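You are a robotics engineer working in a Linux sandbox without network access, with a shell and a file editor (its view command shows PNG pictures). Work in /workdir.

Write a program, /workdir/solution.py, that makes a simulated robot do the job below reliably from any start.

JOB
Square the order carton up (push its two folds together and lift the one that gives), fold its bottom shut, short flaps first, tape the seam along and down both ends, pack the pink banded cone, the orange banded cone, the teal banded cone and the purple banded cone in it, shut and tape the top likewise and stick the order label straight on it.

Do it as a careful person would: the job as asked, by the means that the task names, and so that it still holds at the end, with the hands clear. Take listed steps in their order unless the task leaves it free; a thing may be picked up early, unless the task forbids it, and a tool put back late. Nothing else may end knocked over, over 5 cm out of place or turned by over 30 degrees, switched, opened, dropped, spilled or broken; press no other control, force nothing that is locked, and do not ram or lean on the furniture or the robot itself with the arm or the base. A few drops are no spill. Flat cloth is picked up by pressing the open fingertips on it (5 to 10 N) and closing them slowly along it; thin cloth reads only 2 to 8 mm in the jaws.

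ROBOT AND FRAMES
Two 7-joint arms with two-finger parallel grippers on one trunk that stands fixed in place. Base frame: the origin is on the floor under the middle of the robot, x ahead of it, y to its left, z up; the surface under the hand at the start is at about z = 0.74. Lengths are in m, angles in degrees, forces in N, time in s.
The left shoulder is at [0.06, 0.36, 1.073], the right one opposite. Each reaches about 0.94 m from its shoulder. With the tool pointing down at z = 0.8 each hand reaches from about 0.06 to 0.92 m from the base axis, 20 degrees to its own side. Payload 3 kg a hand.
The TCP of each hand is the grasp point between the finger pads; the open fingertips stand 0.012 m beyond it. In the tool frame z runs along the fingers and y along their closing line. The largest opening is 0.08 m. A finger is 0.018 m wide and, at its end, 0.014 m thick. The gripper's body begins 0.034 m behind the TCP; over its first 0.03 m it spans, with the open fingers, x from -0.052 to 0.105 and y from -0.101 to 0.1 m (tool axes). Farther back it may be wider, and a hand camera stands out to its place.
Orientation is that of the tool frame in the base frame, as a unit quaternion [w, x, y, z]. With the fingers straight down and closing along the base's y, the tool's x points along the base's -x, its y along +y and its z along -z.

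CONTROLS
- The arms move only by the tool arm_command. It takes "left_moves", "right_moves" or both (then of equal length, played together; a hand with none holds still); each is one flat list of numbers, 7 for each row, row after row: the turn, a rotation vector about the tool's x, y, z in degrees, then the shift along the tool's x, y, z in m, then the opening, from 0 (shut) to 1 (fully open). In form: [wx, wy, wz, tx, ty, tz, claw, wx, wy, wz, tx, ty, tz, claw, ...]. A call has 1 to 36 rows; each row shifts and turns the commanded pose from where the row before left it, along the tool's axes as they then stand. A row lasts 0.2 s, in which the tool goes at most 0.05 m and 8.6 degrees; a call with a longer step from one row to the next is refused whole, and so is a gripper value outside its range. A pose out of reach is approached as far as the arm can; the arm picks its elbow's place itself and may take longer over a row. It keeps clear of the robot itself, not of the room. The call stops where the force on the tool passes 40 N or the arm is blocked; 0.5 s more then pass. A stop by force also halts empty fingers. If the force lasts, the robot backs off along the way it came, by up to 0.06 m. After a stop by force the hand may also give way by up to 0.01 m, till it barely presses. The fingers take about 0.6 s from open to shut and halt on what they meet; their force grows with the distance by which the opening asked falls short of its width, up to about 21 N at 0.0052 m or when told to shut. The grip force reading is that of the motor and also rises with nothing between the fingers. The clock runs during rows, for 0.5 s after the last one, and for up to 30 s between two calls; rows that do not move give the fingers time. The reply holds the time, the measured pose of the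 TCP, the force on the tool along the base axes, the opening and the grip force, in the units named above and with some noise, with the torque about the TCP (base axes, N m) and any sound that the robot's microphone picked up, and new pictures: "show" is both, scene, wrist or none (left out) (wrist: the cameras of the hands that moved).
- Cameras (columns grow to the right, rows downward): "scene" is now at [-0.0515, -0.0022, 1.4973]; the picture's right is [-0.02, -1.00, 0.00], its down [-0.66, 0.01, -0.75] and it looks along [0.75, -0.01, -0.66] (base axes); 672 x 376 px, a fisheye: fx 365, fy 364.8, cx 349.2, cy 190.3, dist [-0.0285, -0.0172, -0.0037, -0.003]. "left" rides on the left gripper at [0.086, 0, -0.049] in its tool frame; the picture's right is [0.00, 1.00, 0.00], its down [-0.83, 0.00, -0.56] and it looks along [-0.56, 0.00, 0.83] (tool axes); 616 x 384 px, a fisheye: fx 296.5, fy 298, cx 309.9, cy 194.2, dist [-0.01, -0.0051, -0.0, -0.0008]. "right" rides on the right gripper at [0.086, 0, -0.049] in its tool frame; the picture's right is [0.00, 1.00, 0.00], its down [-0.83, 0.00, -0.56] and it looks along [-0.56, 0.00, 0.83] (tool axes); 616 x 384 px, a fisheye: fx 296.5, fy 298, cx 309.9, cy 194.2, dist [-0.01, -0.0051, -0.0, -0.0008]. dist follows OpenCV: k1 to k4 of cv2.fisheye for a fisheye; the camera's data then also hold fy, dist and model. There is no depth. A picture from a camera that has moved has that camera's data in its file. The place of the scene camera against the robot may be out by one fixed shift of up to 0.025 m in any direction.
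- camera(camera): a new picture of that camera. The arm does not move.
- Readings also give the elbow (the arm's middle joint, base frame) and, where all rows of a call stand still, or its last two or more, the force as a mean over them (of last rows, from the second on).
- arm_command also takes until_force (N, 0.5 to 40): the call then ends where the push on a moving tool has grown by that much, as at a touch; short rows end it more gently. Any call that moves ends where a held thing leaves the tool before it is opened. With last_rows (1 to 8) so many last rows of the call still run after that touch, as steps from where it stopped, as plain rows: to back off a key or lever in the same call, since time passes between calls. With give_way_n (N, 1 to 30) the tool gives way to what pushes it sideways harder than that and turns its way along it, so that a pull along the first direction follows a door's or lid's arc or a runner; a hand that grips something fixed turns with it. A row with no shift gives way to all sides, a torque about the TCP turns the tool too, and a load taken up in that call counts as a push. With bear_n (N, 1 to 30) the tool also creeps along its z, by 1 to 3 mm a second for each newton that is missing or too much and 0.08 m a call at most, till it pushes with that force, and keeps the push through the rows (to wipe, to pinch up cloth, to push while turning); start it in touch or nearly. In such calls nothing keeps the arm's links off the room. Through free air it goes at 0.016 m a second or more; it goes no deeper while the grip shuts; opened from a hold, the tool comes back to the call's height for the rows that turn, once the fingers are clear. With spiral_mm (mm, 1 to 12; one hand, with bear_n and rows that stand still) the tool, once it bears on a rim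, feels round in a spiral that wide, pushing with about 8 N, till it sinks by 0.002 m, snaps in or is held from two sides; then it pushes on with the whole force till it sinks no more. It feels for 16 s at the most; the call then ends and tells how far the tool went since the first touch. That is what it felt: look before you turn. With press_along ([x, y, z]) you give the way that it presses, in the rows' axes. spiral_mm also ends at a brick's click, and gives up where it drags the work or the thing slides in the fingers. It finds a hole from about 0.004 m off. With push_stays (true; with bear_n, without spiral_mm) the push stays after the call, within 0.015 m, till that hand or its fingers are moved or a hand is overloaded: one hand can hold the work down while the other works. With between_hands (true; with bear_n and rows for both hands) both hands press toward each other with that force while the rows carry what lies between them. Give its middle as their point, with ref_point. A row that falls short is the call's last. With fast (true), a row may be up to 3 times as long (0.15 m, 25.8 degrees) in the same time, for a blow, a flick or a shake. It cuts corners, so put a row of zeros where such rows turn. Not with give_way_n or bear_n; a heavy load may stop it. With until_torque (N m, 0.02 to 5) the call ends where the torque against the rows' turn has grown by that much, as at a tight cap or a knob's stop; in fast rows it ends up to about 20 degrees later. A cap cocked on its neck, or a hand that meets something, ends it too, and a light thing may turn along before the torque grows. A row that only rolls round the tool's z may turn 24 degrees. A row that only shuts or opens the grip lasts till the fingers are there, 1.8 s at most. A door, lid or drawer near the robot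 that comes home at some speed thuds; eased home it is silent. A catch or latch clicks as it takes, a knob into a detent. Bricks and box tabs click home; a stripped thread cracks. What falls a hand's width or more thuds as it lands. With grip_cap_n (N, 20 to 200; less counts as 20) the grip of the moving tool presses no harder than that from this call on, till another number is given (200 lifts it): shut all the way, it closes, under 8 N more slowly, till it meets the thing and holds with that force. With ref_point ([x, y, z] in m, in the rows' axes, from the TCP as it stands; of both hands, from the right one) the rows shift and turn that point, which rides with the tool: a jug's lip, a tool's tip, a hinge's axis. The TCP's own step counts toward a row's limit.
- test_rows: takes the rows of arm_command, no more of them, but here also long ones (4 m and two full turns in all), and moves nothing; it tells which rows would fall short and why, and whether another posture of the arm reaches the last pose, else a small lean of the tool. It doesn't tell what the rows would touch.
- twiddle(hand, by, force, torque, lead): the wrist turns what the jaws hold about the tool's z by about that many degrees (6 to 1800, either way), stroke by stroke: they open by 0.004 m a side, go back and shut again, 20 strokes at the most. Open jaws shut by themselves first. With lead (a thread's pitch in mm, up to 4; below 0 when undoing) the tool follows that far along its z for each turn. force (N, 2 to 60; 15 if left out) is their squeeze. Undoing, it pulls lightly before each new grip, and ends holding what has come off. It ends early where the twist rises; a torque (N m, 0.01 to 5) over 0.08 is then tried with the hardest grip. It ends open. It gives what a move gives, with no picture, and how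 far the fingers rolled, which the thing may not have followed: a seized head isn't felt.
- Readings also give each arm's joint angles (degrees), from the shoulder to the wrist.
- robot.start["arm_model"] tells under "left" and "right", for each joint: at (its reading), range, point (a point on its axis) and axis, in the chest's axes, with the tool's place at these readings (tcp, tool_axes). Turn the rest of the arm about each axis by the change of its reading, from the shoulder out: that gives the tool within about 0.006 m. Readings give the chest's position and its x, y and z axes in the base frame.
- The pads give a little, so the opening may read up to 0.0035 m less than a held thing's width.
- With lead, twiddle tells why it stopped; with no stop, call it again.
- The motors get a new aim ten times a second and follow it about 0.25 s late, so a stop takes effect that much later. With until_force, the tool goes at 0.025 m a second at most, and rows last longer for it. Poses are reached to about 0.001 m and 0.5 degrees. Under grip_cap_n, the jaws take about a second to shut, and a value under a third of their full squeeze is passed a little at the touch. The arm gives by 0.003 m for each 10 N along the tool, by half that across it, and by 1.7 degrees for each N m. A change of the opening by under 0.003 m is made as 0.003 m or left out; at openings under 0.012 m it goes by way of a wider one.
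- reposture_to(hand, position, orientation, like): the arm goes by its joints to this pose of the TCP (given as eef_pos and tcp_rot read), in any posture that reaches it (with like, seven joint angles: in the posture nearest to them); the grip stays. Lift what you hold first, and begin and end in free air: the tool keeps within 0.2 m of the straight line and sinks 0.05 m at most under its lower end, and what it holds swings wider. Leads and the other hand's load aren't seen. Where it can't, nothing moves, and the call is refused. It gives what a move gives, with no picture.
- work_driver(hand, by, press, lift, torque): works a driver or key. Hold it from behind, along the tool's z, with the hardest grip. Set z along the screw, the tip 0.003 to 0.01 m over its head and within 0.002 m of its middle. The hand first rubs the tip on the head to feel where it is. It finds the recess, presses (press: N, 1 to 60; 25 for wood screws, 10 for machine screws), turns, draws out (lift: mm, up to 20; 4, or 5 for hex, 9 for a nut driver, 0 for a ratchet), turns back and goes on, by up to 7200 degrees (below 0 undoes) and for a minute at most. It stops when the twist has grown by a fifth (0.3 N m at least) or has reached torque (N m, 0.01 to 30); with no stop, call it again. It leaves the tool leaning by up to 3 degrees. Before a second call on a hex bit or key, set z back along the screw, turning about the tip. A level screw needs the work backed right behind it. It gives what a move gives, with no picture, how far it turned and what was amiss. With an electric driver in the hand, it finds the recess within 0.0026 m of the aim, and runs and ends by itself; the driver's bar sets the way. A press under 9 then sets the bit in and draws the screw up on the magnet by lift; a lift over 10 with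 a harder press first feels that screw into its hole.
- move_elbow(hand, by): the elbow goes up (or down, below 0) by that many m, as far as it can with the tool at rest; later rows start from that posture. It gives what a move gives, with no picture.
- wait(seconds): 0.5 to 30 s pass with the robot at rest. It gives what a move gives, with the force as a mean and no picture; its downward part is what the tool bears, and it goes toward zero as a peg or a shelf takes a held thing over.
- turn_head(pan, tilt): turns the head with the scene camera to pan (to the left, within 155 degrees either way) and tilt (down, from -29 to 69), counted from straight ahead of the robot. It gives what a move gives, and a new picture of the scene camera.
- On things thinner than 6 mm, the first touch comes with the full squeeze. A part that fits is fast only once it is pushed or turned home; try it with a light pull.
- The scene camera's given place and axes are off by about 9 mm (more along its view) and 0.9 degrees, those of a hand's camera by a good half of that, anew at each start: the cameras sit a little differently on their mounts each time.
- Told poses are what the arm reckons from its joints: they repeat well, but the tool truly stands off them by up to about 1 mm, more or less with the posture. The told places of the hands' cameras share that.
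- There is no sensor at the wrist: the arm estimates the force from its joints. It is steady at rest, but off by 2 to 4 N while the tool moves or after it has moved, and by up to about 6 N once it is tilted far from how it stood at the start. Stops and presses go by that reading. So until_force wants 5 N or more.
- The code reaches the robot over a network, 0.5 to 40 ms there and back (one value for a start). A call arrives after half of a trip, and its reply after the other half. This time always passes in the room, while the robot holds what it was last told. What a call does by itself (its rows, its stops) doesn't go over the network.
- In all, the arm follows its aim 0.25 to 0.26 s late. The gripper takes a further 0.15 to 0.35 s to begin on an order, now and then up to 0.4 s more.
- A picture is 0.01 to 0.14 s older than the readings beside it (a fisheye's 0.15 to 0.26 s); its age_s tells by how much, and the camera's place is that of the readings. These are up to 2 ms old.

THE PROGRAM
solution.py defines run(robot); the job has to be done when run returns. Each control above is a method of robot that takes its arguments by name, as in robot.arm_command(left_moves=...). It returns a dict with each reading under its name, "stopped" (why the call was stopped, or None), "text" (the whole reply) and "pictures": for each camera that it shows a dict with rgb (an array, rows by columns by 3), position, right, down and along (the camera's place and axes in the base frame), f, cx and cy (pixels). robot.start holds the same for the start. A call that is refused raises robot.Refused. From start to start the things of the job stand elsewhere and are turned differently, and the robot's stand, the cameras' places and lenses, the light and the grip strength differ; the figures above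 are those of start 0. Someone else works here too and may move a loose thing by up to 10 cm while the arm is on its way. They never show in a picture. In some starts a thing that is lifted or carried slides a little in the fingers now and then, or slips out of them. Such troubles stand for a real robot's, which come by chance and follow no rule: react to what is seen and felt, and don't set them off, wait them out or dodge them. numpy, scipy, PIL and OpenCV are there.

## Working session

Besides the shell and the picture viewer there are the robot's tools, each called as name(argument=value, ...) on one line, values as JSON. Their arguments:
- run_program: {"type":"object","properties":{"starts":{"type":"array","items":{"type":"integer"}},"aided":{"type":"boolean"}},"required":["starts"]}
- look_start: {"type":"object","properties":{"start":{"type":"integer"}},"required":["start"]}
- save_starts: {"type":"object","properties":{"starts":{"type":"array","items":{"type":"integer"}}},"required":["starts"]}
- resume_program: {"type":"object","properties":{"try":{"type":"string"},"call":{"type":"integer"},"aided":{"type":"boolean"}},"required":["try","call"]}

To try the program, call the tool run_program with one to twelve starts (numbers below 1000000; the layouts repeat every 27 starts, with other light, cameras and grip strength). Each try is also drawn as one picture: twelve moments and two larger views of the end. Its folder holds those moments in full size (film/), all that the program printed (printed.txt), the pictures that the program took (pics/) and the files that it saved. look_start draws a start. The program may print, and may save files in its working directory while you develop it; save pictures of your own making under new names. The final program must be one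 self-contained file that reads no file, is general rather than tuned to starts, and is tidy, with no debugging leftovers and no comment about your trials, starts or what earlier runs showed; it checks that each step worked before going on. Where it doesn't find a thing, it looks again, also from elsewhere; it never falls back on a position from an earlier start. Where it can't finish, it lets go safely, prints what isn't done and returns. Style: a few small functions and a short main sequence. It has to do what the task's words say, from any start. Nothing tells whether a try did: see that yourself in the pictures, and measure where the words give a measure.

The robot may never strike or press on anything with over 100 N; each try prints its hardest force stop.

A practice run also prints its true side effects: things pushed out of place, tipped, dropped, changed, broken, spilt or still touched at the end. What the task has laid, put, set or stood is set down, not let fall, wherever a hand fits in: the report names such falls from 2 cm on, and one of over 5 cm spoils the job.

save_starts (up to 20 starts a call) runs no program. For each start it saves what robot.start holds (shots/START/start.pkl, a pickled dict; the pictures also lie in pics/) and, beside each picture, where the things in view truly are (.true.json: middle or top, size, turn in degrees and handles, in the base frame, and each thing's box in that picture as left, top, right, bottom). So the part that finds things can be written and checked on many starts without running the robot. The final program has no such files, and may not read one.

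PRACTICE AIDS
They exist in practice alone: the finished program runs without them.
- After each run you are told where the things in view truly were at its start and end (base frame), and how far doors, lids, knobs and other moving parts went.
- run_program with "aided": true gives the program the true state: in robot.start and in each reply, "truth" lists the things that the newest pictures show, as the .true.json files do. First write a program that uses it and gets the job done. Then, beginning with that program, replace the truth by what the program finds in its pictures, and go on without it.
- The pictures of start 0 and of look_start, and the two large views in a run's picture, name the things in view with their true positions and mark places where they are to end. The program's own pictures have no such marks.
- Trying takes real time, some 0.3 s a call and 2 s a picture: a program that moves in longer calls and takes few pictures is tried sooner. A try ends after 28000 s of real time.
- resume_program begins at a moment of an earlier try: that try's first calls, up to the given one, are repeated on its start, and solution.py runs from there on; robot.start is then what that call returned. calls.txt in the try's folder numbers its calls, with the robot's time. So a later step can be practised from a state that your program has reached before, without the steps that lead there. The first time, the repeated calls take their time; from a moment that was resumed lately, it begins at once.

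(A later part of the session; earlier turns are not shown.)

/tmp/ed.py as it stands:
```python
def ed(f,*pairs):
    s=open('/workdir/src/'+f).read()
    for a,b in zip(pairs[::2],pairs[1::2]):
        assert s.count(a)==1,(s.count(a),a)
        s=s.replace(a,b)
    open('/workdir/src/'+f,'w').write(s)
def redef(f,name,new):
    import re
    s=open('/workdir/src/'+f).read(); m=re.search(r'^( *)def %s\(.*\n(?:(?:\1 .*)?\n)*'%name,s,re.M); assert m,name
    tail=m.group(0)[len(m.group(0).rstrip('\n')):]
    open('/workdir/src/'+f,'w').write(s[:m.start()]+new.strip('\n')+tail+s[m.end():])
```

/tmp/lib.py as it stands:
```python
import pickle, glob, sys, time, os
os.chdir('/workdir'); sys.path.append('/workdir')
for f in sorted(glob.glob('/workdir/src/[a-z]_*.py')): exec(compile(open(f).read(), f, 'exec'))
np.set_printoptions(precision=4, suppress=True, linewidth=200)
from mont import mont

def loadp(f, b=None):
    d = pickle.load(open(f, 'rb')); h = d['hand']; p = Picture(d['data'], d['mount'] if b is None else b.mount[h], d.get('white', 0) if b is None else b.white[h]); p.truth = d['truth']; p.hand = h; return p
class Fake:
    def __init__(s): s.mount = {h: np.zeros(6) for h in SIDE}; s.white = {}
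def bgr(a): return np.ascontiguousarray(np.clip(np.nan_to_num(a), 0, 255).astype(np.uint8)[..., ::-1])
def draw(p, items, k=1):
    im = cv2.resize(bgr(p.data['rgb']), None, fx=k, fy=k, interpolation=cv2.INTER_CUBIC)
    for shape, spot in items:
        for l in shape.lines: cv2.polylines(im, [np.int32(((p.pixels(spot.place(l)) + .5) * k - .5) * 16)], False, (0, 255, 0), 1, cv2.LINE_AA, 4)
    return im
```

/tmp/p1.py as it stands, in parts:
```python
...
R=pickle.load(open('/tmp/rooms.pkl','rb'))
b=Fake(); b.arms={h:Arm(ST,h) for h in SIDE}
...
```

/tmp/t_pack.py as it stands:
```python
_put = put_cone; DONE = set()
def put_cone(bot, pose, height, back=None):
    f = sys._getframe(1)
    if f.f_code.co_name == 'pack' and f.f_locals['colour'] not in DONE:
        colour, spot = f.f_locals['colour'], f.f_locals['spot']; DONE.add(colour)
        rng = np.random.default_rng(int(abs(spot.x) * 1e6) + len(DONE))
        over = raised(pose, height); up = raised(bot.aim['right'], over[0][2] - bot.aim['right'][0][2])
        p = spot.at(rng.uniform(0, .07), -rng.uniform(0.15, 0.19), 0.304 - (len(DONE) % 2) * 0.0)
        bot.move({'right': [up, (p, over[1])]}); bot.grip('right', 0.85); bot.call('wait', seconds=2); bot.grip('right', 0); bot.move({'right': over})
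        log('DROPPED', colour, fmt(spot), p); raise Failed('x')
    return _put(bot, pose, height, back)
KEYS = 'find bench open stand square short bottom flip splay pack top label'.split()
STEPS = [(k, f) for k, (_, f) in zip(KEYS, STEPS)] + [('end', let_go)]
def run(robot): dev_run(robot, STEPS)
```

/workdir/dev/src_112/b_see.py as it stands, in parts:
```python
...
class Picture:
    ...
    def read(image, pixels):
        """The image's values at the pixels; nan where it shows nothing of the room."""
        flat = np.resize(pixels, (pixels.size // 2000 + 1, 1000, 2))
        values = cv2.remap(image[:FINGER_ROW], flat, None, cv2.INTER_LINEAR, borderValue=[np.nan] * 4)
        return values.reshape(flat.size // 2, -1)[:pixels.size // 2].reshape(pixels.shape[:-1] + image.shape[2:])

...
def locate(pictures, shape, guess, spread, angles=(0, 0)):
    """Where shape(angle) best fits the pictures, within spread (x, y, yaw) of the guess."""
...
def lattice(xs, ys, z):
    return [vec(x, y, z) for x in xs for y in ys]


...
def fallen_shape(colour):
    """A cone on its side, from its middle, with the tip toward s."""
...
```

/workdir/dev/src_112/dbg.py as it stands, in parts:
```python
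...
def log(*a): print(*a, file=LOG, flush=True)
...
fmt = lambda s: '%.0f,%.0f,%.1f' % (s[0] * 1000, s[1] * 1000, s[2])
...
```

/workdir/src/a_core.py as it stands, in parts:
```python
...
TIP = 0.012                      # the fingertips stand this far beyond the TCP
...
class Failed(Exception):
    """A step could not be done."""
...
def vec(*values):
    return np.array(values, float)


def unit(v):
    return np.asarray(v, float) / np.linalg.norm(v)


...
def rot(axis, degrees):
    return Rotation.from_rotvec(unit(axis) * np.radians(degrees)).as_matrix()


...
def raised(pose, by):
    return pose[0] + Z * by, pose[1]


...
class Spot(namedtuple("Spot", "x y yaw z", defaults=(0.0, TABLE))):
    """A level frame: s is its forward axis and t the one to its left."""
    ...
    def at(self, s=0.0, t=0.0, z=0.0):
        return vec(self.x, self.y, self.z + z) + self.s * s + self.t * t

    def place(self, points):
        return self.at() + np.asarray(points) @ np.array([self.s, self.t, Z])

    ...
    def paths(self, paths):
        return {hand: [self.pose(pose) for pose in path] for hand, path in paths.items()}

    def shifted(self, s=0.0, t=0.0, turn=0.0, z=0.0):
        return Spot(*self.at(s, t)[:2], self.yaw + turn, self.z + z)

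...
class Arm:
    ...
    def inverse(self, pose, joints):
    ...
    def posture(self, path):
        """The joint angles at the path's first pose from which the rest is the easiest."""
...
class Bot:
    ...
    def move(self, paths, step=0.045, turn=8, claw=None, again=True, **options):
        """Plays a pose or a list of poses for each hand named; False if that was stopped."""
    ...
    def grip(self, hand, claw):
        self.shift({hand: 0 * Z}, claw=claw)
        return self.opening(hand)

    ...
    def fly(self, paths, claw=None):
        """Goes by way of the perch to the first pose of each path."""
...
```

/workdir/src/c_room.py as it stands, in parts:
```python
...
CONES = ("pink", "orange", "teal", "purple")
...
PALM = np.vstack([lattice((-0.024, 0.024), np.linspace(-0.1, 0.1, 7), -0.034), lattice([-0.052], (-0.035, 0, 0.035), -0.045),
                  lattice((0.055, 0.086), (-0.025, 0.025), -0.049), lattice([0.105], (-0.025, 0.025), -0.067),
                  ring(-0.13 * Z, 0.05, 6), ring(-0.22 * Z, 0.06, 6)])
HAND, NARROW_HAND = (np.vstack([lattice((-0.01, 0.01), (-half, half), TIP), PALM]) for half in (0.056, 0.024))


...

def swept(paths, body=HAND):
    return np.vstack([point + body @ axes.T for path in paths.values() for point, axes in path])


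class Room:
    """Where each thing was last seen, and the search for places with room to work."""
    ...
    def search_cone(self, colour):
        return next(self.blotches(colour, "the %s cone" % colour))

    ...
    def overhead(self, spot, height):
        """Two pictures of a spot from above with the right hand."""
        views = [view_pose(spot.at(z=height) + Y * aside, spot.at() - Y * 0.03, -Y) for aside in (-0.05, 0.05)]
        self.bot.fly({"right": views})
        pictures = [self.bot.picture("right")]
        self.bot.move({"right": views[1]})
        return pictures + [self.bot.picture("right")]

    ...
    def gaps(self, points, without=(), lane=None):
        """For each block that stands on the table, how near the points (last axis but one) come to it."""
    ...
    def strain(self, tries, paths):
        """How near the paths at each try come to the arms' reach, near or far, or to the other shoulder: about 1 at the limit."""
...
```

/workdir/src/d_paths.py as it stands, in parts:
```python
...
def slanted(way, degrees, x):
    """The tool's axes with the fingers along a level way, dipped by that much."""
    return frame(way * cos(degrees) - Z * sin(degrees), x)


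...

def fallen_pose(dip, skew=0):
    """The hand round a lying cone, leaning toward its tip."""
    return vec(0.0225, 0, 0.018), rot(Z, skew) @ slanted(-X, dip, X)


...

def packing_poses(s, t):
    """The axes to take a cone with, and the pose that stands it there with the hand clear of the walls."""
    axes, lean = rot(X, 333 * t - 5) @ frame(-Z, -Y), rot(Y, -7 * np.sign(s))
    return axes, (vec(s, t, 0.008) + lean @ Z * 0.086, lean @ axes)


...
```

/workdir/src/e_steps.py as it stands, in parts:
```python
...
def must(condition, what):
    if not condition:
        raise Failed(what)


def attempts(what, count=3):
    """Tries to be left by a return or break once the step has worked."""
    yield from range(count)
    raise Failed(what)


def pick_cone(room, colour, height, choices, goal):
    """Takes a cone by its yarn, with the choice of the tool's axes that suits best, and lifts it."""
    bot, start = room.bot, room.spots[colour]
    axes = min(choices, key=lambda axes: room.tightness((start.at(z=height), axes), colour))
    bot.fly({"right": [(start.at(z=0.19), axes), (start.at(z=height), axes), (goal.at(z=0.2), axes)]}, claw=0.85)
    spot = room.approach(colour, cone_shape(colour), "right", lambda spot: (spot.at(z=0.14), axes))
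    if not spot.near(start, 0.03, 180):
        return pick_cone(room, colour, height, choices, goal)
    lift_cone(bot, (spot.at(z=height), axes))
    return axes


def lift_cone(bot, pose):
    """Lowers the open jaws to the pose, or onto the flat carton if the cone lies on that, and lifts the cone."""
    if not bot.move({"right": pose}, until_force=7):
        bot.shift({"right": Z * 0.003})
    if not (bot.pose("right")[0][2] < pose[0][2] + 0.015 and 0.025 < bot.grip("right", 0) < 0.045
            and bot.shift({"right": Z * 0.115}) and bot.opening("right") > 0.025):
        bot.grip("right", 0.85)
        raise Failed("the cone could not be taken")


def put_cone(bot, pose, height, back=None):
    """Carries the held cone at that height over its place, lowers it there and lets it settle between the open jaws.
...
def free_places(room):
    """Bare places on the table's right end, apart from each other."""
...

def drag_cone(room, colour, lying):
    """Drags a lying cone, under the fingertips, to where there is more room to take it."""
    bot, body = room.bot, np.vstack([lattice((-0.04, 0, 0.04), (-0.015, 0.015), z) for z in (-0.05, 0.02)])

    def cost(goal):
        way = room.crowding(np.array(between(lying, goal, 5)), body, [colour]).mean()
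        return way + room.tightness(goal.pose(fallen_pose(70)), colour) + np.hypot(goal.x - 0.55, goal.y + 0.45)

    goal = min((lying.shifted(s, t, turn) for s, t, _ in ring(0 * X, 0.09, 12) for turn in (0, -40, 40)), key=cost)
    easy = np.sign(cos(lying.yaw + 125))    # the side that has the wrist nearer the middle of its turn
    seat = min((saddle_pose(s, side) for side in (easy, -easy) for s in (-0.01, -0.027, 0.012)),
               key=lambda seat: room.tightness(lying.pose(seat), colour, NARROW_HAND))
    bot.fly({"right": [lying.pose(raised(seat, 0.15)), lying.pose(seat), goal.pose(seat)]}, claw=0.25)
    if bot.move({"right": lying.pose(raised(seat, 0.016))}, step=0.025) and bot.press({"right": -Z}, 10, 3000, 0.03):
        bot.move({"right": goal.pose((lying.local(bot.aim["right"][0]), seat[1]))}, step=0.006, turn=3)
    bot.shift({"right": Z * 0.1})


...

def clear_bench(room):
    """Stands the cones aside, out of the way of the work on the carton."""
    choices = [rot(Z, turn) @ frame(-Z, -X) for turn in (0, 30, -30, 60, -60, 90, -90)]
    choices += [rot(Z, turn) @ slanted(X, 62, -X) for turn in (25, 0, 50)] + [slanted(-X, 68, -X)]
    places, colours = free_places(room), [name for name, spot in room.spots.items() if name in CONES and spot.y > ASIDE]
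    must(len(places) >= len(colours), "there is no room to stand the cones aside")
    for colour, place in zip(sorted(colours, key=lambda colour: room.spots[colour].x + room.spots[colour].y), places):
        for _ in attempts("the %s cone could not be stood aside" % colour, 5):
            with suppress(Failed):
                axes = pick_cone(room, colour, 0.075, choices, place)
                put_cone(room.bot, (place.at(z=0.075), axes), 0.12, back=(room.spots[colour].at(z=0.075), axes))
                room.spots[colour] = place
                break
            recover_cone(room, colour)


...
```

```bash
cd /workdir && grep -A14 "RIGHT 641,-50" runs/116_start4055/log.txt | cut -c1-170; grep -A14 "RIGHT 567,-66" runs/116_start4055/log.txt | cut -c1-170; cat > /tmp/q.py <<'E'
_n=__name__; __name__='x'; exec(open('/tmp/p1.py').read())
A=b.arms['right']; print(A.limits.T)
for yaw in range(-180,180,15):
    ly=Spot(.64,-.05,yaw); hold=fallen_pose(70); path=[ly.pose(raised(hold,.2)),ly.pose(hold)]
    pose=(vec(.5,-.1,1.18),path[0][1]); q=vec(*A.posture([pose]+path)); q2=q
    for p in path: q2,e=A.inverse(p,q2)
    print(yaw,np.round(q),np.round(q2),round(e*1000))
end=Spot(.515,-.6,75); last=(Z * 0.07, rot(Y, -95) @ fallen_pose(70)[1]); path=[end.pose(raised(last,.2)),end.pose(last)]
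print(np.round(A.posture([(vec(.5,-.4,1.18),path[0][1])]+path)))
E
python3 /tmp/q.py
```

```text
RIGHT 641,-50,80.2 (70, 0) 0.1
  swing right [  36.   -0.    0.  101.  -14.   94. -205.] got [ -47.   22.   96.  100.  -31.  101. -208.] 
[212 322] right_cone/right_cone | r 645,-27,848 e0,0,0 a0 F0,2,0 o68 
[213 326] right_cone/lift_cone | r 645,-27,767 e0,0,9 a0 F0,0,1 o68 STOP stopped in row 2 (right hand): the force on the tool changed by as muc
[214 327] right_cone/lift_cone | r 645,-27,769 e0,0,-1 a0 F0,0,0 o68 
[215 328] right_cone/lift_cone | r 645,-27,769 e0,0,0 a0 F0,0,0 o36 
[216 329] right_cone/lift_cone | r 644,-27,884 e-1,0,-1 a0 F0,0,-1 o36 
REFUSED fly/swing reposture_to it found no way there; nothing moved
REFUSED fly/swing reposture_to it found no way there; nothing moved
REFUSED fly/swing reposture_to it found no way there; nothing moved
  SHORT right_cone/fly right  row 8 (row 8: joint 2, 7 at its end (1 is at the shoulder); short by 0.007 m and 4.0 degrees)
  SHORT right_cone/fly right  row 1 (row 1: joint 2, 7 at its end (1 is at the shoulder); short by 0.01 m and 6.0 degrees)
[222 336] right_cone/fly | r 500,-349,1182 e0,51,2 a35 F-2,1,0 o36 !q-90,99,124,131,-53,87,-209 
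[222 336] right_cone/fly | r 500,-349,1182 e0,51,2 a35 F-2,1,0 o36 !q-90,99,124,131,-53,87,-209 
  SHORT right_cone/fly right  row 1 (row 1: joint 2, 7 at its end (1 is at the shoulder); short by 0.042 m and 5.0 degrees)
RIGHT 567,-66,56.6 (70, 0) 0.1
[516 760] right_cone/right_cone | r 580,-47,848 e0,0,0 a0 F0,0,0 o68 
[517 764] right_cone/lift_cone | r 580,-47,765 e0,0,7 a0 F0,1,0 o68 STOP stopped in row 2 (right hand): the force on the tool changed by as muc
[518 765] right_cone/lift_cone | r 580,-47,768 e0,0,0 a0 F0,0,-1 o68 
[519 767] right_cone/lift_cone | r 580,-48,768 e0,0,0 a0 F0,0,-1 o36 
[520 768] right_cone/lift_cone | r 579,-47,883 e-1,0,0 a0 F2,1,-2 o36 
REFUSED fly/swing reposture_to it found no way there; nothing moved
[526 787] right_cone/put_cone | r 445,-681,950 e0,-1,0 a0 F-2,2,0 o35 
[527 789] right_cone/put_cone | r 446,-680,858 e0,0,1 a0 F-2,2,-1 o35 
[528 791] right_cone/put_cone | r 446,-680,813 e1,0,4 a0 F-3,3,2 o35 STOP stopped in row 2 (right hand): the force on the tool changed by as muc
[529 793] right_cone/put_cone | r 446,-680,812 e0,0,-1 a0 F-3,3,2 o48 
[530 794] right_cone/put_cone | r 446,-681,812 e0,-1,-1 a0 F-3,2,2 o64 
[531 796] right_cone/put_cone | r 446,-680,953 e0,0,0 a0 F-3,2,1 o64 
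RECOVERED purple 446,-680,0.0
[535 804] pick_cone/approach | r 624,-352,881 e0,0,1 a0 F0,0,1 o68 
[[-160.  -95. -160.   10. -160.  -29. -205.]
 [ 160.   95.  160.  170.  160.  175.  115.]]
-180 [ 32. -19.   1. 128. -13.  55.  39.] [ 29.  42.  -3. 113. -43.  10.  69.] 0
-165 [ 31. -20.   1. 130.  -7.  51.  20.] [ 33.  42.  -6. 117. -19.   2.  33.] 0
-150 [ 31. -20.  -1. 130.  -1.  50.   1.] [ 28.  42.   1. 118.   5.   0.  -7.] 0
-135 [ 31. -20.  -1. 130.   6.  51. -19.] [ 26.  42.   5. 116.  32.   4. -48.] 0
-120 [ 29. -19.  -1. 128.  12.  54. -38.] [ 27.  42.   2. 112.  45.  12. -74.] 0
-105 [ 27. -17.  -1. 125.  17.  59. -56.] [ 25.  42.   2. 109.  43.  20. -88.] 0
-90 [ 25. -14.   0. 122.  20.  66. -72.] [ 23.  43.   2. 106.  39.  27. -99.] 0
-75 [ 23. -12.   1. 118.  21.  72. -87.] [  22.   45.    2.  101.   33.   35. -109.] 0
-60 [  22.   -8.    1.  113.   20.   79. -101.] [  21.   48.    2.   96.   28.   43. -119.] 0
-45 [  22.   -5.    1.  109.   19.   85. -115.] [  21.   50.    1.   89.   23.   50. -129.] 0
-30 [  23.   -2.    1.  104.   16.   90. -128.] [  22.   53.    1.   83.   18.   57. -139.] 0
-15 [  24.    0.    1.  100.   13.   95. -140.] [  23.   56.    1.   77.   13.   63. -149.] 0
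0 [  26.    3.    1.   97.    9.   98. -153.] [  25.   58.    0.   72.    9.   68. -159.] 0
15 [  28.    4.    1.   95.    5.  100. -166.] [  27.   60.    0.   69.    4.   71. -170.] 0
30 [  30.    4.    1.   94.    0.  101. -179.] [  28.   61.   -0.   68.   -1.   72. -181.] 0
45 [  31.    4.    1.   95.   -4.  101. -193.] [  30.   60.   -0.   69.   -5.   70. -192.] 0
60 [  34.    3.    0.   97.   -9.   98. -205.] [  31.   58.    0.   73.  -10.   67. -203.] 0
75 [  35.    1.    1.  100.  -13.   95. -205.] [  27.   56.    7.   78.  -22.   63. -205.] 26
90 [ 34.  -2.   3. 104. -16.  90. 115.] [ 50.  55. -21.  85.   1.  54. 115.] 55
105 [ 36.  -5.   2. 108. -18.  85. 115.] [ 43.  50. -11.  92. -14.  47. 115.] 30
120 [ 37.  -8.   1. 113. -20.  79. 102.] [ 35.  47.  -2.  97. -28.  41. 115.] 7
135 [ 36. -11.   1. 117. -21.  72.  88.] [ 34.  45.  -2. 102. -35.  33. 107.] 0
150 [ 35. -14.   1. 121. -20.  66.  73.] [ 32.  43.  -2. 107. -40.  26.  97.] 0
165 [ 34. -17.   1. 125. -17.  60.  57.] [ 30.  42.  -2. 110. -44.  18.  85.] 0
[-31. -14.  -1. 134.  68.  97.  57.]
```

```bash
cd /workdir && python3 - <<'E'
exec(open('/tmp/ed.py').read())
ed('c_room.py','''HAND, NARROW_HAND = (np.vstack([lattice((-0.01, 0.01), (-half, half), TIP), PALM]) for half in (0.056, 0.024))
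''','','''def swept(paths, body=HAND):
''','''def hand_points(claw=0.9):
    return np.vstack([lattice((-0.01, 0.01), vec(-1, 1) * (0.02 + 0.04 * claw), TIP), PALM])


def swept(paths, body=hand_points()):
''')
redef('c_room.py','tightness','''
    def tightness(self, pose, colour, claw=0.9):
        """How hard it is for the right hand to come down to a pose on the cone of that colour: about 1 at the limit."""
        descent = swept({"right": [raised(pose, up) for up in np.arange(0, 0.15, 0.01)]}, hand_points(claw))
        gap = self.gaps(descent, [colour, "edge"]).min()
        over = {"right": [(pose[0] * [1, 1, 0] + Z * 0.19, pose[1])]}
        wrist_stop = rot(Z, 62) @ unit((pose[0] - self.bot.arms["right"].points[1]) * [1, 1, 0])
        twist = np.exp((pose[1][:, 0] @ wrist_stop - 0.8) / 0.06)
        return round(np.exp(-min(gap, 0.02) / 0.009) + self.strain(np.zeros((1, 4)), over)[0] + twist, 1)
''')
s=open('src/d_paths.py').read(); a=s.index('def fallen_pose'); b=s.index('def packing_poses')
open('src/d_paths.py','w').write(s[:a]+'''def fallen_pose(dip, skew=0, side=1, s=0.0225):
    """The hand round a lying cone at s along it, with its camera toward the tip (side 1) or the foot (-1)."""
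    return vec(s, 0, 0.018), rot(Z, skew) @ slanted(-X, dip, X * side)


# With a lying cone: the poses to take it and to put it down by, the jaws' opening, and whether that stands it up.
Way = namedtuple("Way", "hold last claw stands")


def fallen_ways():
    righting = [Way(fallen_pose(dip, skew), (Z * 0.07, rot(Y, -95) @ fallen_pose(dip)[1]), 0.85, True)
                for dip, skew in product((70, 82), (0, -25, 25))]
    askew = [Way(fallen_pose(dip, skew, side), fallen_pose(dip, 0, side), 0.85, False)
             for skew, dip, side in product((0, -25, 25, -42, 42), (85, 68, 100), (1, -1))]
    narrow = [Way(*[fallen_pose(dip, 0, side, s)] * 2, 0.57 - 2.4 * s, False)
              for s, dip, side in product((0.0225, 0, -0.022), (85, 68, 100), (1, -1))]
    return righting + askew + narrow


'''+s[b:])
s=open('src/e_steps.py').read(); a=s.index('def drag_cone'); b=s.index('def clear_bench')
open('src/e_steps.py','w').write(s[:a]+'''def move_fallen(room, colour, lying, way):
    """Takes a lying cone from above in that way and puts it down on a free place."""
    bot, ends = room.bot, [place.shifted(turn=turn) for place in free_places(room)[:6] for turn in (75, 55, 95, 120)]
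    must(ends, "there is no free place")
    end = min(ends, key=lambda end: sum(room.tightness(end.shifted(s).pose(way.last), colour) for s in (-0.03, 0, 0.03)))
    bot.fly(lying.paths({"right": [raised(way.hold, 0.2), way.hold]}), claw=way.claw)
    bot.move({"right": lying.pose(raised(way.hold, 0.09))})
    lift_cone(bot, lying.pose(way.hold))
    bot.fly(end.paths({"right": [raised(way.last, 0.2), way.last]}))
    put_cone(bot, end.pose(way.last), 0.14, back=lying.pose(way.hold))
    room.spots[colour] = end._replace(yaw=0)


def recover_cone(room, colour):
    """Finds a cone that was lost and, if it lies on its side, stands it up on a free place.

    Where there is no room for that grasp, it is first laid in the open with another."""
    ways = fallen_ways()
    for _ in attempts("the %s cone could not be stood up again" % colour, 7):
        spot = room.spots[colour] = room.search_cone(colour)
        lying, _, cover, _ = locate(room.overhead(spot, 0.38), fallen_shape(colour), spot, (0.08, 0.08, 180))
        if cover < 0.75:
            return
        way = ways.pop(np.argmin([room.tightness(lying.pose(way.hold), colour, way.claw) - 0.4 * way.stands for way in ways]))
        with suppress(Failed):
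            move_fallen(room, colour, lying, way)
            if way.stands:
                return


'''+s[b:])
ed('e_steps.py','''lifts the cone."""
    if not bot.move({"right": pose}, until_force=7):''','''lifts the cone."""
    claw = bot.claw["right"]
    if not bot.move({"right": pose}, until_force=7):''','''        bot.grip("right", 0.85)
        raise Failed("the cone could not be taken")''','''        bot.grip("right", claw)
        raise Failed("the cone could not be taken")''')
s=open('/tmp/t_cone.py').read(); a=s.index('_t = Room.tightness'); b=s.index('STEPS =')
W='''_mf = move_fallen
def move_fallen(room, colour, lying, way):
    log('WAY', fmt(lying), 's%.3f claw %.2f' % (way.hold[0][0], way.claw), way.stands, np.round(way.hold[1][:, 0], 2), room.tightness(lying.pose(way.hold), colour, way.claw)); return _mf(room, colour, lying, way)
'''
open('/tmp/t_cone2.py','w').write(s[:a]+W+s[b:])
s=open('/tmp/t_pack.py').read(); open('/tmp/t_pack.py','w').write(W+s)
E
grep -n "HAND" src/*.py; awk 'length>130 {print FILENAME": "FNR": "length}' src/[a-z]_*.py
cat > /tmp/q2.py <<'E'
_n=__name__; __name__='x'; exec(open('/tmp/p1.py').read())
import collections
rng=np.random.default_rng(0); W=fallen_ways(); out=[]
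for n in R:
    room=Room(b); room.spots={k:Spot(*v) for k,v in R[n].items() if k not in CONES}; lab=room.spots['label']
    for k in range(12):
        while 1:
            p=lab.at(rng.uniform(-.13,.02),rng.uniform(-.13,.13)); ly=Spot(*p[:2],rng.uniform(-180,180))
            g=room.gaps(ly.place([[-.04,0,.02],[0,0,.02],[.04,0,.02]]),['edge']).min()
            if .02<g<.04: break
        T=np.array([room.tightness(ly.pose(w.hold),'pink',w.claw) for w in W]); out.append([T[:6].min(),T[:36].min(),T.min()])
out=np.array(out); print([(out<th).mean(0).round(2) for th in (1,1.6,2.5)])
print(np.array([room.tightness(Spot(.52,-.6,y).pose(W[0].last),'pink') for y in (55,75,95,120)]))
for w in (W[0],W[6],W[7]): print([room.tightness(Spot(.52,-.6,y).pose(w.hold),'pink') for y in (55,75,95,120)])
E
time python3 /tmp/q2.py; ./mk.sh src/[a-z]_*.py src/dbg.py /tmp/t_cone2.py
```

```text
[array([0.31, 0.61, 0.77]), array([0.4 , 0.87, 0.9 ]), array([0.47, 0.94, 0.94])]
[0.1 0.1 0.1 0.1]
[np.float64(4.8), np.float64(0.5), np.float64(0.1), np.float64(0.1)]
[np.float64(11.7), np.float64(0.9), np.float64(0.1), np.float64(0.1)]
[np.float64(0.1), np.float64(0.1), np.float64(0.1), np.float64(0.1)]
real	0m7.234s
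user	0m7.367s
sys	0m0.036s
```

```bash
cd /workdir; ls; cat mk.sh; cat /tmp/t_cone2.py; echo ------; cat /tmp/t_pack.py; wc -l src/*.py
```

```text
__pycache__
cam.py
dev
last.sh
mk.sh
mont.py
pics
runs
shots
solution.py
src
start0
tab.py
truth0.pkl
v
#!/bin/bash
cd /workdir; cat "$@" > solution.py; python3 -m py_compile solution.py
def stress(room):
    bot = room.bot; rng = np.random.default_rng(int(abs(room.spots['label'].x) * 1e5))
    for n, colour in enumerate(sorted(CONES, key=lambda c: -room.spots[c].y)):
        lab = room.spots['label']
        for _ in range(200):
            a = rng.uniform(-120, 120); way = rot(Z, lab.yaw + a) @ X
            p = lab.at(0.02) - way * rng.uniform(0.13, 0.17)
            if all(not room.spots[c].near(Spot(*p[:2]), 0.1, 999) for c in CONES if c != colour) and p[0] > room.spots['edge'].x + 0.12: break
        choices = [rot(Z, turn) @ frame(-Z, -X) for turn in (0, 30, -30, 60, -60, 90, -90)] + [rot(Z, turn) @ slanted(X, 62, -X) for turn in (25, 0, 50)] + [slanted(-X, 68, -X)]
        try:
            axes = pick_cone(room, colour, 0.075, choices, Spot(*p[:2]))
            d = rot(Z, rng.uniform(-100, 100)) @ way
            bot.move({'right': [(p + Z * 0.19, axes), (p + Z * 0.135, rot(np.cross(Z, d), 40) @ axes)]})
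            bot.grip('right', 0.85); bot.call('wait', seconds=3)
        except Failed as e: log('PICK FAILED', e)
        log('DROPPED', colour, p, 'label', fmt(lab))
        try: recover_cone(room, colour); log('RECOVERED', colour, fmt(room.spots[colour]))
        except Failed as e: log('NOT RECOVERED', e)
_mf = move_fallen
def move_fallen(room, colour, lying, way):
    log('WAY', fmt(lying), 's%.3f claw %.2f' % (way.hold[0][0], way.claw), way.stands, np.round(way.hold[1][:, 0], 2), room.tightness(lying.pose(way.hold), colour, way.claw)); return _mf(room, colour, lying, way)
STEPS = [('find', Room.find_all), ('stress', stress), ('see', lambda room: room.survey(vec(0, 0, 0))), ('end', let_go)]
def run(robot): dev_run(robot, STEPS)
------
_mf = move_fallen
def move_fallen(room, colour, lying, way):
    log('WAY', fmt(lying), 's%.3f claw %.2f' % (way.hold[0][0], way.claw), way.stands, np.round(way.hold[1][:, 0], 2), room.tightness(lying.pose(way.hold), colour, way.claw)); return _mf(room, colour, lying, way)
_put = put_cone; DONE = set()
def put_cone(bot, pose, height, back=None):
    f = sys._getframe(1)
    if f.f_code.co_name == 'pack' and f.f_locals['colour'] not in DONE:
        colour, spot = f.f_locals['colour'], f.f_locals['spot']; DONE.add(colour)
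        rng = np.random.default_rng(int(abs(spot.x) * 1e6) + len(DONE))
        over = raised(pose, height); up = raised(bot.aim['right'], over[0][2] - bot.aim['right'][0][2])
        p = spot.at(rng.uniform(0, .07), -rng.uniform(0.15, 0.19), 0.304 - (len(DONE) % 2) * 0.0)
        bot.move({'right': [up, (p, over[1])]}); bot.grip('right', 0.85); bot.call('wait', seconds=2); bot.grip('right', 0); bot.move({'right': over})
        log('DROPPED', colour, fmt(spot), p); raise Failed('x')
    return _put(bot, pose, height, back)
KEYS = 'find bench open stand square short bottom flip splay pack top label'.split()
STEPS = [(k, f) for k, (_, f) in zip(KEYS, STEPS)] + [('end', let_go)]
def run(robot): dev_run(robot, STEPS)
  292 src/a_core.py
  311 src/b_see.py
  194 src/c_room.py
  213 src/d_paths.py
   90 src/dbg.py
  281 src/e_steps.py
  334 src/f_seal.py
   47 src/g_main.py
    3 src/t1.py
 1765 total
```

```bash
cd /workdir; cat src/e_steps.py
```

```text
# ---------------------------------------------------------------- the steps

BENCH = Spot(0.56, 0.06, 10)     # where both arms work best on the carton, if there is room
ASIDE = -0.59                    # the right wrist stays to the left of this while it does


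def must(condition, what):
    if not condition:
        raise Failed(what)


def attempts(what, count=3):
    """Tries to be left by a return or break once the step has worked."""
    yield from range(count)
    raise Failed(what)


def pick_cone(room, colour, height, choices, goal):
    """Takes a cone by its yarn, with the choice of the tool's axes that suits best, and lifts it."""
    bot, start = room.bot, room.spots[colour]
    axes = min(choices, key=lambda axes: room.tightness((start.at(z=height), axes), colour))
    bot.fly({"right": [(start.at(z=0.19), axes), (start.at(z=height), axes), (goal.at(z=0.2), axes)]}, claw=0.85)
    spot = room.approach(colour, cone_shape(colour), "right", lambda spot: (spot.at(z=0.14), axes))
    if not spot.near(start, 0.03, 180):
        return pick_cone(room, colour, height, choices, goal)
    lift_cone(bot, (spot.at(z=height), axes))
    return axes


def lift_cone(bot, pose):
    """Lowers the open jaws to the pose, or onto the flat carton if the cone lies on that, and lifts the cone."""
    claw = bot.claw["right"]
    if not bot.move({"right": pose}, until_force=7):
        bot.shift({"right": Z * 0.003})
    if not (bot.pose("right")[0][2] < pose[0][2] + 0.015 and 0.025 < bot.grip("right", 0) < 0.045
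            and bot.shift({"right": Z * 0.115}) and bot.opening("right") > 0.025):
        bot.grip("right", claw)
        raise Failed("the cone could not be taken")


def put_cone(bot, pose, height, back=None):
    """Carries the held cone at that height over its place, lowers it there and lets it settle between the open jaws.

    If the hand doesn't get there, it goes to the pose back instead."""
    over = raised(pose, height)
    up = raised(bot.aim["right"], over[0][2] - bot.aim["right"][0][2])
    bot.move({"right": [up, over]})
    must(bot.opening("right") > 0.025, "the cone was lost on the way")
    free = bot.move({"right": raised(pose, 0.047)})
    for force in (6, 11):
        if free and bot.pose("right")[0][2] > pose[0][2] + 0.012:
            bot.move({"right": raised(pose, -0.001)}, until_force=force)
    astray = back and np.linalg.norm(bot.pose("right")[0] - pose[0]) > 0.045
    if astray:
        put_cone(bot, back, height)
    must(not astray, "the cone could not be set down there")
    held = bot.opening("right") > 0.025
    bot.grip("right", 0.6)
    bot.grip("right", 0.8)
    bot.shift({"right": Z * height})
    must(held, "the cone was lost on the way")


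def free_places(room):
    """Bare places on the table's right end, apart from each other."""
    grid, places = level_grid(TABLE, 0.01, (room.spots["edge"].x, 0.85), (-0.88, -0.5)), []
    bare = np.nan_to_num([picture.sample(grid, "wood") for picture in room.pictures]).max(0)
    free = (ndimage.distance_transform_edt(np.pad(blur(bare, 1) > 0.5, 1))[1:-1, 1:-1] > 5) & (grid[..., 1] < ASIDE)
    for point in sorted(grid[free], key=lambda point: np.linalg.norm((point[:2] - (0.52, ASIDE)) * (1, 1.5))):
        others = places + [room.spots[colour] for colour in CONES if colour in room.spots]
        if not any(other.near(Spot(*point[:2]), 0.105, 180) for other in others):
            places.append(Spot(*point[:2]))
    return places


def move_fallen(room, colour, lying, way):
    """Takes a lying cone from above in that way and puts it down on a free place."""
    bot, ends = room.bot, [place.shifted(turn=turn) for place in free_places(room)[:6] for turn in (75, 55, 95, 120)]
    must(ends, "there is no free place")
    end = min(ends, key=lambda end: sum(room.tightness(end.shifted(s).pose(way.last), colour) for s in (-0.03, 0, 0.03)))
    bot.fly(lying.paths({"right": [raised(way.hold, 0.2), way.hold]}), claw=way.claw)
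    bot.move({"right": lying.pose(raised(way.hold, 0.09))})
    lift_cone(bot, lying.pose(way.hold))
    bot.fly(end.paths({"right": [raised(way.last, 0.2), way.last]}))
    put_cone(bot, end.pose(way.last), 0.14, back=lying.pose(way.hold))
    room.spots[colour] = end._replace(yaw=0)


def recover_cone(room, colour):
    """Finds a cone that was lost and, if it lies on its side, stands it up on a free place.

    Where there is no room for that grasp, it is first laid in the open with another."""
    ways = fallen_ways()
    for _ in attempts("the %s cone could not be stood up again" % colour, 7):
        spot = room.spots[colour] = room.search_cone(colour)
        lying, _, cover, _ = locate(room.overhead(spot, 0.38), fallen_shape(colour), spot, (0.08, 0.08, 180))
        if cover < 0.75:
            return
        way = ways.pop(np.argmin([room.tightness(lying.pose(way.hold), colour, way.claw) - 0.4 * way.stands for way in ways]))
        with suppress(Failed):
            move_fallen(room, colour, lying, way)
            if way.stands:
                return


def clear_bench(room):
    """Stands the cones aside, out of the way of the work on the carton."""
    choices = [rot(Z, turn) @ frame(-Z, -X) for turn in (0, 30, -30, 60, -60, 90, -90)]
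    choices += [rot(Z, turn) @ slanted(X, 62, -X) for turn in (25, 0, 50)] + [slanted(-X, 68, -X)]
    places, colours = free_places(room), [name for name, spot in room.spots.items() if name in CONES and spot.y > ASIDE]
    must(len(places) >= len(colours), "there is no room to stand the cones aside")
    for colour, place in zip(sorted(colours, key=lambda colour: room.spots[colour].x + room.spots[colour].y), places):
        for _ in attempts("the %s cone could not be stood aside" % colour, 5):
            with suppress(Failed):
                axes = pick_cone(room, colour, 0.075, choices, place)
                put_cone(room.bot, (place.at(z=0.075), axes), 0.12, back=(room.spots[colour].at(z=0.075), axes))
                room.spots[colour] = place
                break
            recover_cone(room, colour)


def slide_flat(room):
    """Slides the flat carton, under both hands' fingertips, to where its folds can be reached."""
    bot = room.bot
    for attempt in attempts("the flat carton could not be slid into the open", 6):
        spot = room.look("carton", SEARCH["carton"][0]).spot
        goal, cost = room.plan(OPENING, spot)
        if cost(spot) < cost(goal) + 0.15 + 0.05 * attempt ** 2:
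            return
        way = room.route(np.vstack([FLAT, lattice([-0.05], (-0.15, 0.15), -0.05)]), spot, goal)
        bot.fly(joined(spot.paths(drag_paths(0.1)), goal.paths(drag_paths(0))), claw=0)
        if bot.move(spot.paths(drag_paths(0)), step=0.03) and all(bot.press({hand: -Z}, 8, 2500, 0.02) for hand in SIDE):
            pressed = {hand: [(spot.local(bot.aim[hand][0]), path[0][1])] for hand, path in drag_paths(0).items()}
            bot.move(joined(*[place.paths(pressed) for place in way]), step=0.012, turn=3)
            room.spots["carton"] = goal


def open_out(room):
    """Pushes the flat carton's folds together and lifts the right one, easing the push as the carton opens."""
    bot, angle = room.bot, 2
    for attempt in attempts("the carton would not open", 5):
        if angle < 8:
            slide_flat(room)
        spot = room.spots["carton"]
        ready, touch = spot.paths(fold_paths(angle, 0.01)), spot.paths(fold_paths(angle, 0))
        bot.fly(joined(above(ready, 0.12), ready, spot.paths(fold_paths(85, 0))), claw=1)
        bot.move(above(ready, 0.008), step=0.03)
        if bot.move(ready, step=0.001) and bot.move(touch, step=0.004) and \
                bot.press({"left": -spot.t, "right": spot.t}, np.interp(angle, (4, 15), (28 + 2 * attempt, 12)), 2900, 0.03):
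            pressed = (bot.aim["right"][0] - touch["right"][0][0]) @ spot.t
            arc = [spot.paths(fold_paths(a, np.interp(a - angle, (6, 23), (-pressed, -0.007))))
                   for a in angle + (86 - angle) * np.linspace(0, 1, 25) ** 1.5]
            if bot.move(joined(*arc[:9]), step=0.002) and bot.move(joined(*arc[9:]), step=0.005):
                bot.move({"right": spot.paths(fold_paths(55, 0.012))["right"]}, step=0.008)
        bot.shift({hand: (spot.t * side + Z) * 0.02 for hand, side in SIDE.items()}, step=0.006)
        angle = room.look("carton", lying_shape, (2, 60)).angle
        if angle > 19:
            return


def swing_up(room, goal):
    """Takes the opened carton by a bottom flap and stands it at the goal; False if it wasn't held all the way."""
    bot, spot, angle = room.bot, room.spots["carton"], room.angle
    hand = "right" if spot.yaw < 40 * spot.y else "left"
    path = [spot.pose(pose) for pose in pinch_path(angle, SIDE[hand])]
    swing = [spot.pose(pose) for pose in stand_path(angle, SIDE[hand])]
    hanging = spot.shifted(-0.04 + 0.076 * sin(angle), 0.076 - 0.076 * cos(angle), 90)
    hold = hanging.local(swing[-1][0]) - Z * 0.015, rot(Z, -hanging.yaw) @ swing[-1][1]
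    way = room.route(footprint(corners(angle, 0)), hanging, goal)
    bot.fly({hand: path + swing[::3] + [place.pose(hold) for place in way[::3]]}, claw=0.6)
    if not (bot.move({hand: path}, until_force=10) and 0.0015 < bot.grip(hand, 0) < 0.016):
        bot.move({hand: path[::-1]}, claw=0.6)
        return False
    bot.move({hand: swing}, step=0.03)
    if bot.opening(hand) > 0.0015:
        bot.move({hand: [place.pose(raised(hold, 0.025)) for place in way]}, step=0.03, turn=5)
    held = bot.opening(hand) > 0.0015
    if held:
        bot.move({hand: goal.pose(raised(hold, -0.002))}, until_force=6)
    bot.grip(hand, 0.5)
    bot.shift({hand: Z * 0.06})
    return held


def stand_up(room):
    """Stands the opened carton bottom up where it is to be squared."""
    wish = room.plan(sealing(INVERTED), BENCH)[0]
    place = room.plan(squaring(), Spot(wish.x, wish.y, -25))[0]
    for _ in attempts("the opened carton could not be stood up"):
        goal = place.shifted(turn=SQUARING_TURN + 90 - diagonal(room.angle)[1])
        if not swing_up(room, goal):
            with suppress(Failed):
                room.look("carton", lying_shape, (10, 60), reach=0.2)
                continue
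        room.spots["carton"] = goal
        return


def square_up(room):
    """Presses the standing carton's first folds together, past square, till it stays square by itself."""
    bot = room.bot
    for _ in attempts("the carton would not stay square", 5):
        spot, angle = room.look("carton", tube_shape(INVERTED), (20, 120))[:2]
        if angle > 83:
            return
        start = spot.shifted(turn=diagonal(angle)[1] - 90)
        end = room.plan(squaring(), Spot(start.x, start.y, -25))[0]
        ready = pair(raised(corner_pose(angle, 0.04), 0.14), corner_pose(angle, 0.04))
        bot.fly(joined(start.paths(ready), end.paths(pair(corner_pose(125)))), claw=0)
        bot.move(start.paths(ready))
        bot.move(start.paths(pair(corner_pose(angle, 0.005))), step=0.015)
        bot.move(start.paths(pair(corner_pose(70))), step=0.005)
        bot.move(start.paths(pair(corner_pose(120))), step=0.008)
        bot.move(joined(*[place.paths(pair(corner_pose(120))) for place in between(start, end, 4)]), step=0.02, turn=4)
        bot.move(end.paths(pair(corner_pose(130))), step=0.005)
        bot.press({"left": -end.t, "right": end.t}, 10, 2900, 0.025)
        bot.move(end.paths(pair(corner_pose(80, 0.01), corner_pose(80, 0.04))), step=0.01)
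        room.spots["carton"] = end.shifted(turn=90 - diagonal(90)[1])


def take_between(room, hold, way):
    """Clasps the carton by hold(gap) and takes it along the way; False if it could not be clasped."""
    bot, spot = room.bot, room.spots["carton"]
    ready = spot.paths(joined(above(hold(0.04), 0.2), hold(0.022)))
    bot.fly(joined(ready, {hand: path[::3] for hand, path in way.items()}), claw=1)
    clasped = bot.move(ready) and bot.move(spot.paths(hold(-0.009)), step=0.005) and \
        (bot.lag("left") - bot.lag("right")) @ spot.t > 0.008
    if clasped:
        bot.move(way, step=0.02, turn=6)
    return clasped


def unclasp(room):
    apart = unit((room.bot.aim["left"][0] - room.bot.aim["right"][0]) * [1, 1, 0])
    room.bot.shift({hand: 0.03 * side * apart for hand, side in SIDE.items()}, step=0.006)


def flip(room, goal):
    """Lifts the carton between both hands, turns it over and sets it down at the goal; False if it could not be clasped."""
    spot, height = room.spots["carton"], 0.117
    way = [place.paths(clasp(height + 0.1, -0.009, 15 * n - 180)) for n, place in enumerate([spot] + between(spot, goal, 12))]
    way.append(goal.paths(clasp(INVERTED - height + 0.025, -0.009)))
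    clasped = take_between(room, lambda gap: clasp(height, gap, -180), joined(*way))
    if clasped:
        room.bot.move(goal.paths(clasp(INVERTED - height - 0.003, -0.009)), until_force=7)
        room.spots["carton"] = goal
    unclasp(room)
    return clasped


def shove(room, goal, top):
    """Slides the shut carton to the goal between both hands."""
    way = [place.paths(high_clasp(top, -0.008)) for place in room.route(BOX, room.spots["carton"], goal)]
    if take_between(room, lambda gap: high_clasp(top, gap), joined(*way)):
        room.spots["carton"] = goal
    unclasp(room)


def carry(room, goal, top):
    """Takes the open carton by a long flap and sets it down at the goal."""
    bot, spot = room.bot, room.spots["carton"]
    hold, ready, way = flap_grip(top, room.angle), flap_grip(top, room.angle, 0.07), room.route(BOX, spot, goal)
    bot.fly({"right": [spot.pose(ready), goal.pose(hold)]}, claw=0.7)
    if bot.move({"right": spot.pose(hold)}, until_force=7) and 0.0015 < bot.grip("right", 0) < 0.007:
        bot.move({"right": [place.pose(raised(hold, 0.02)) for place in [spot] + way]}, step=0.02, turn=4)
        bot.move({"right": goal.pose(hold)}, until_force=6)
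        room.spots["carton"] = goal
    bot.grip("right", 0.5)
    bot.shift({"right": -0.04 * bot.aim["right"][1][:, 2]})


def bring(room, need, top, shut):
    """Finds the carton and, unless it stands well enough, takes it to the nearest place where the need is met."""
    for attempt in attempts("the carton could not be brought to a good place", 5):
        spot = room.look("carton", shut_shape(top) if shut else flaps_shape(top, Y), (-70, 25)).spot
        goal, cost = room.plan(need, spot)
        if cost(spot) < max(0.35, cost(goal) + 0.15 + 0.05 * attempt ** 2):
            return spot
        (shove if shut else carry)(room, goal, top)
```

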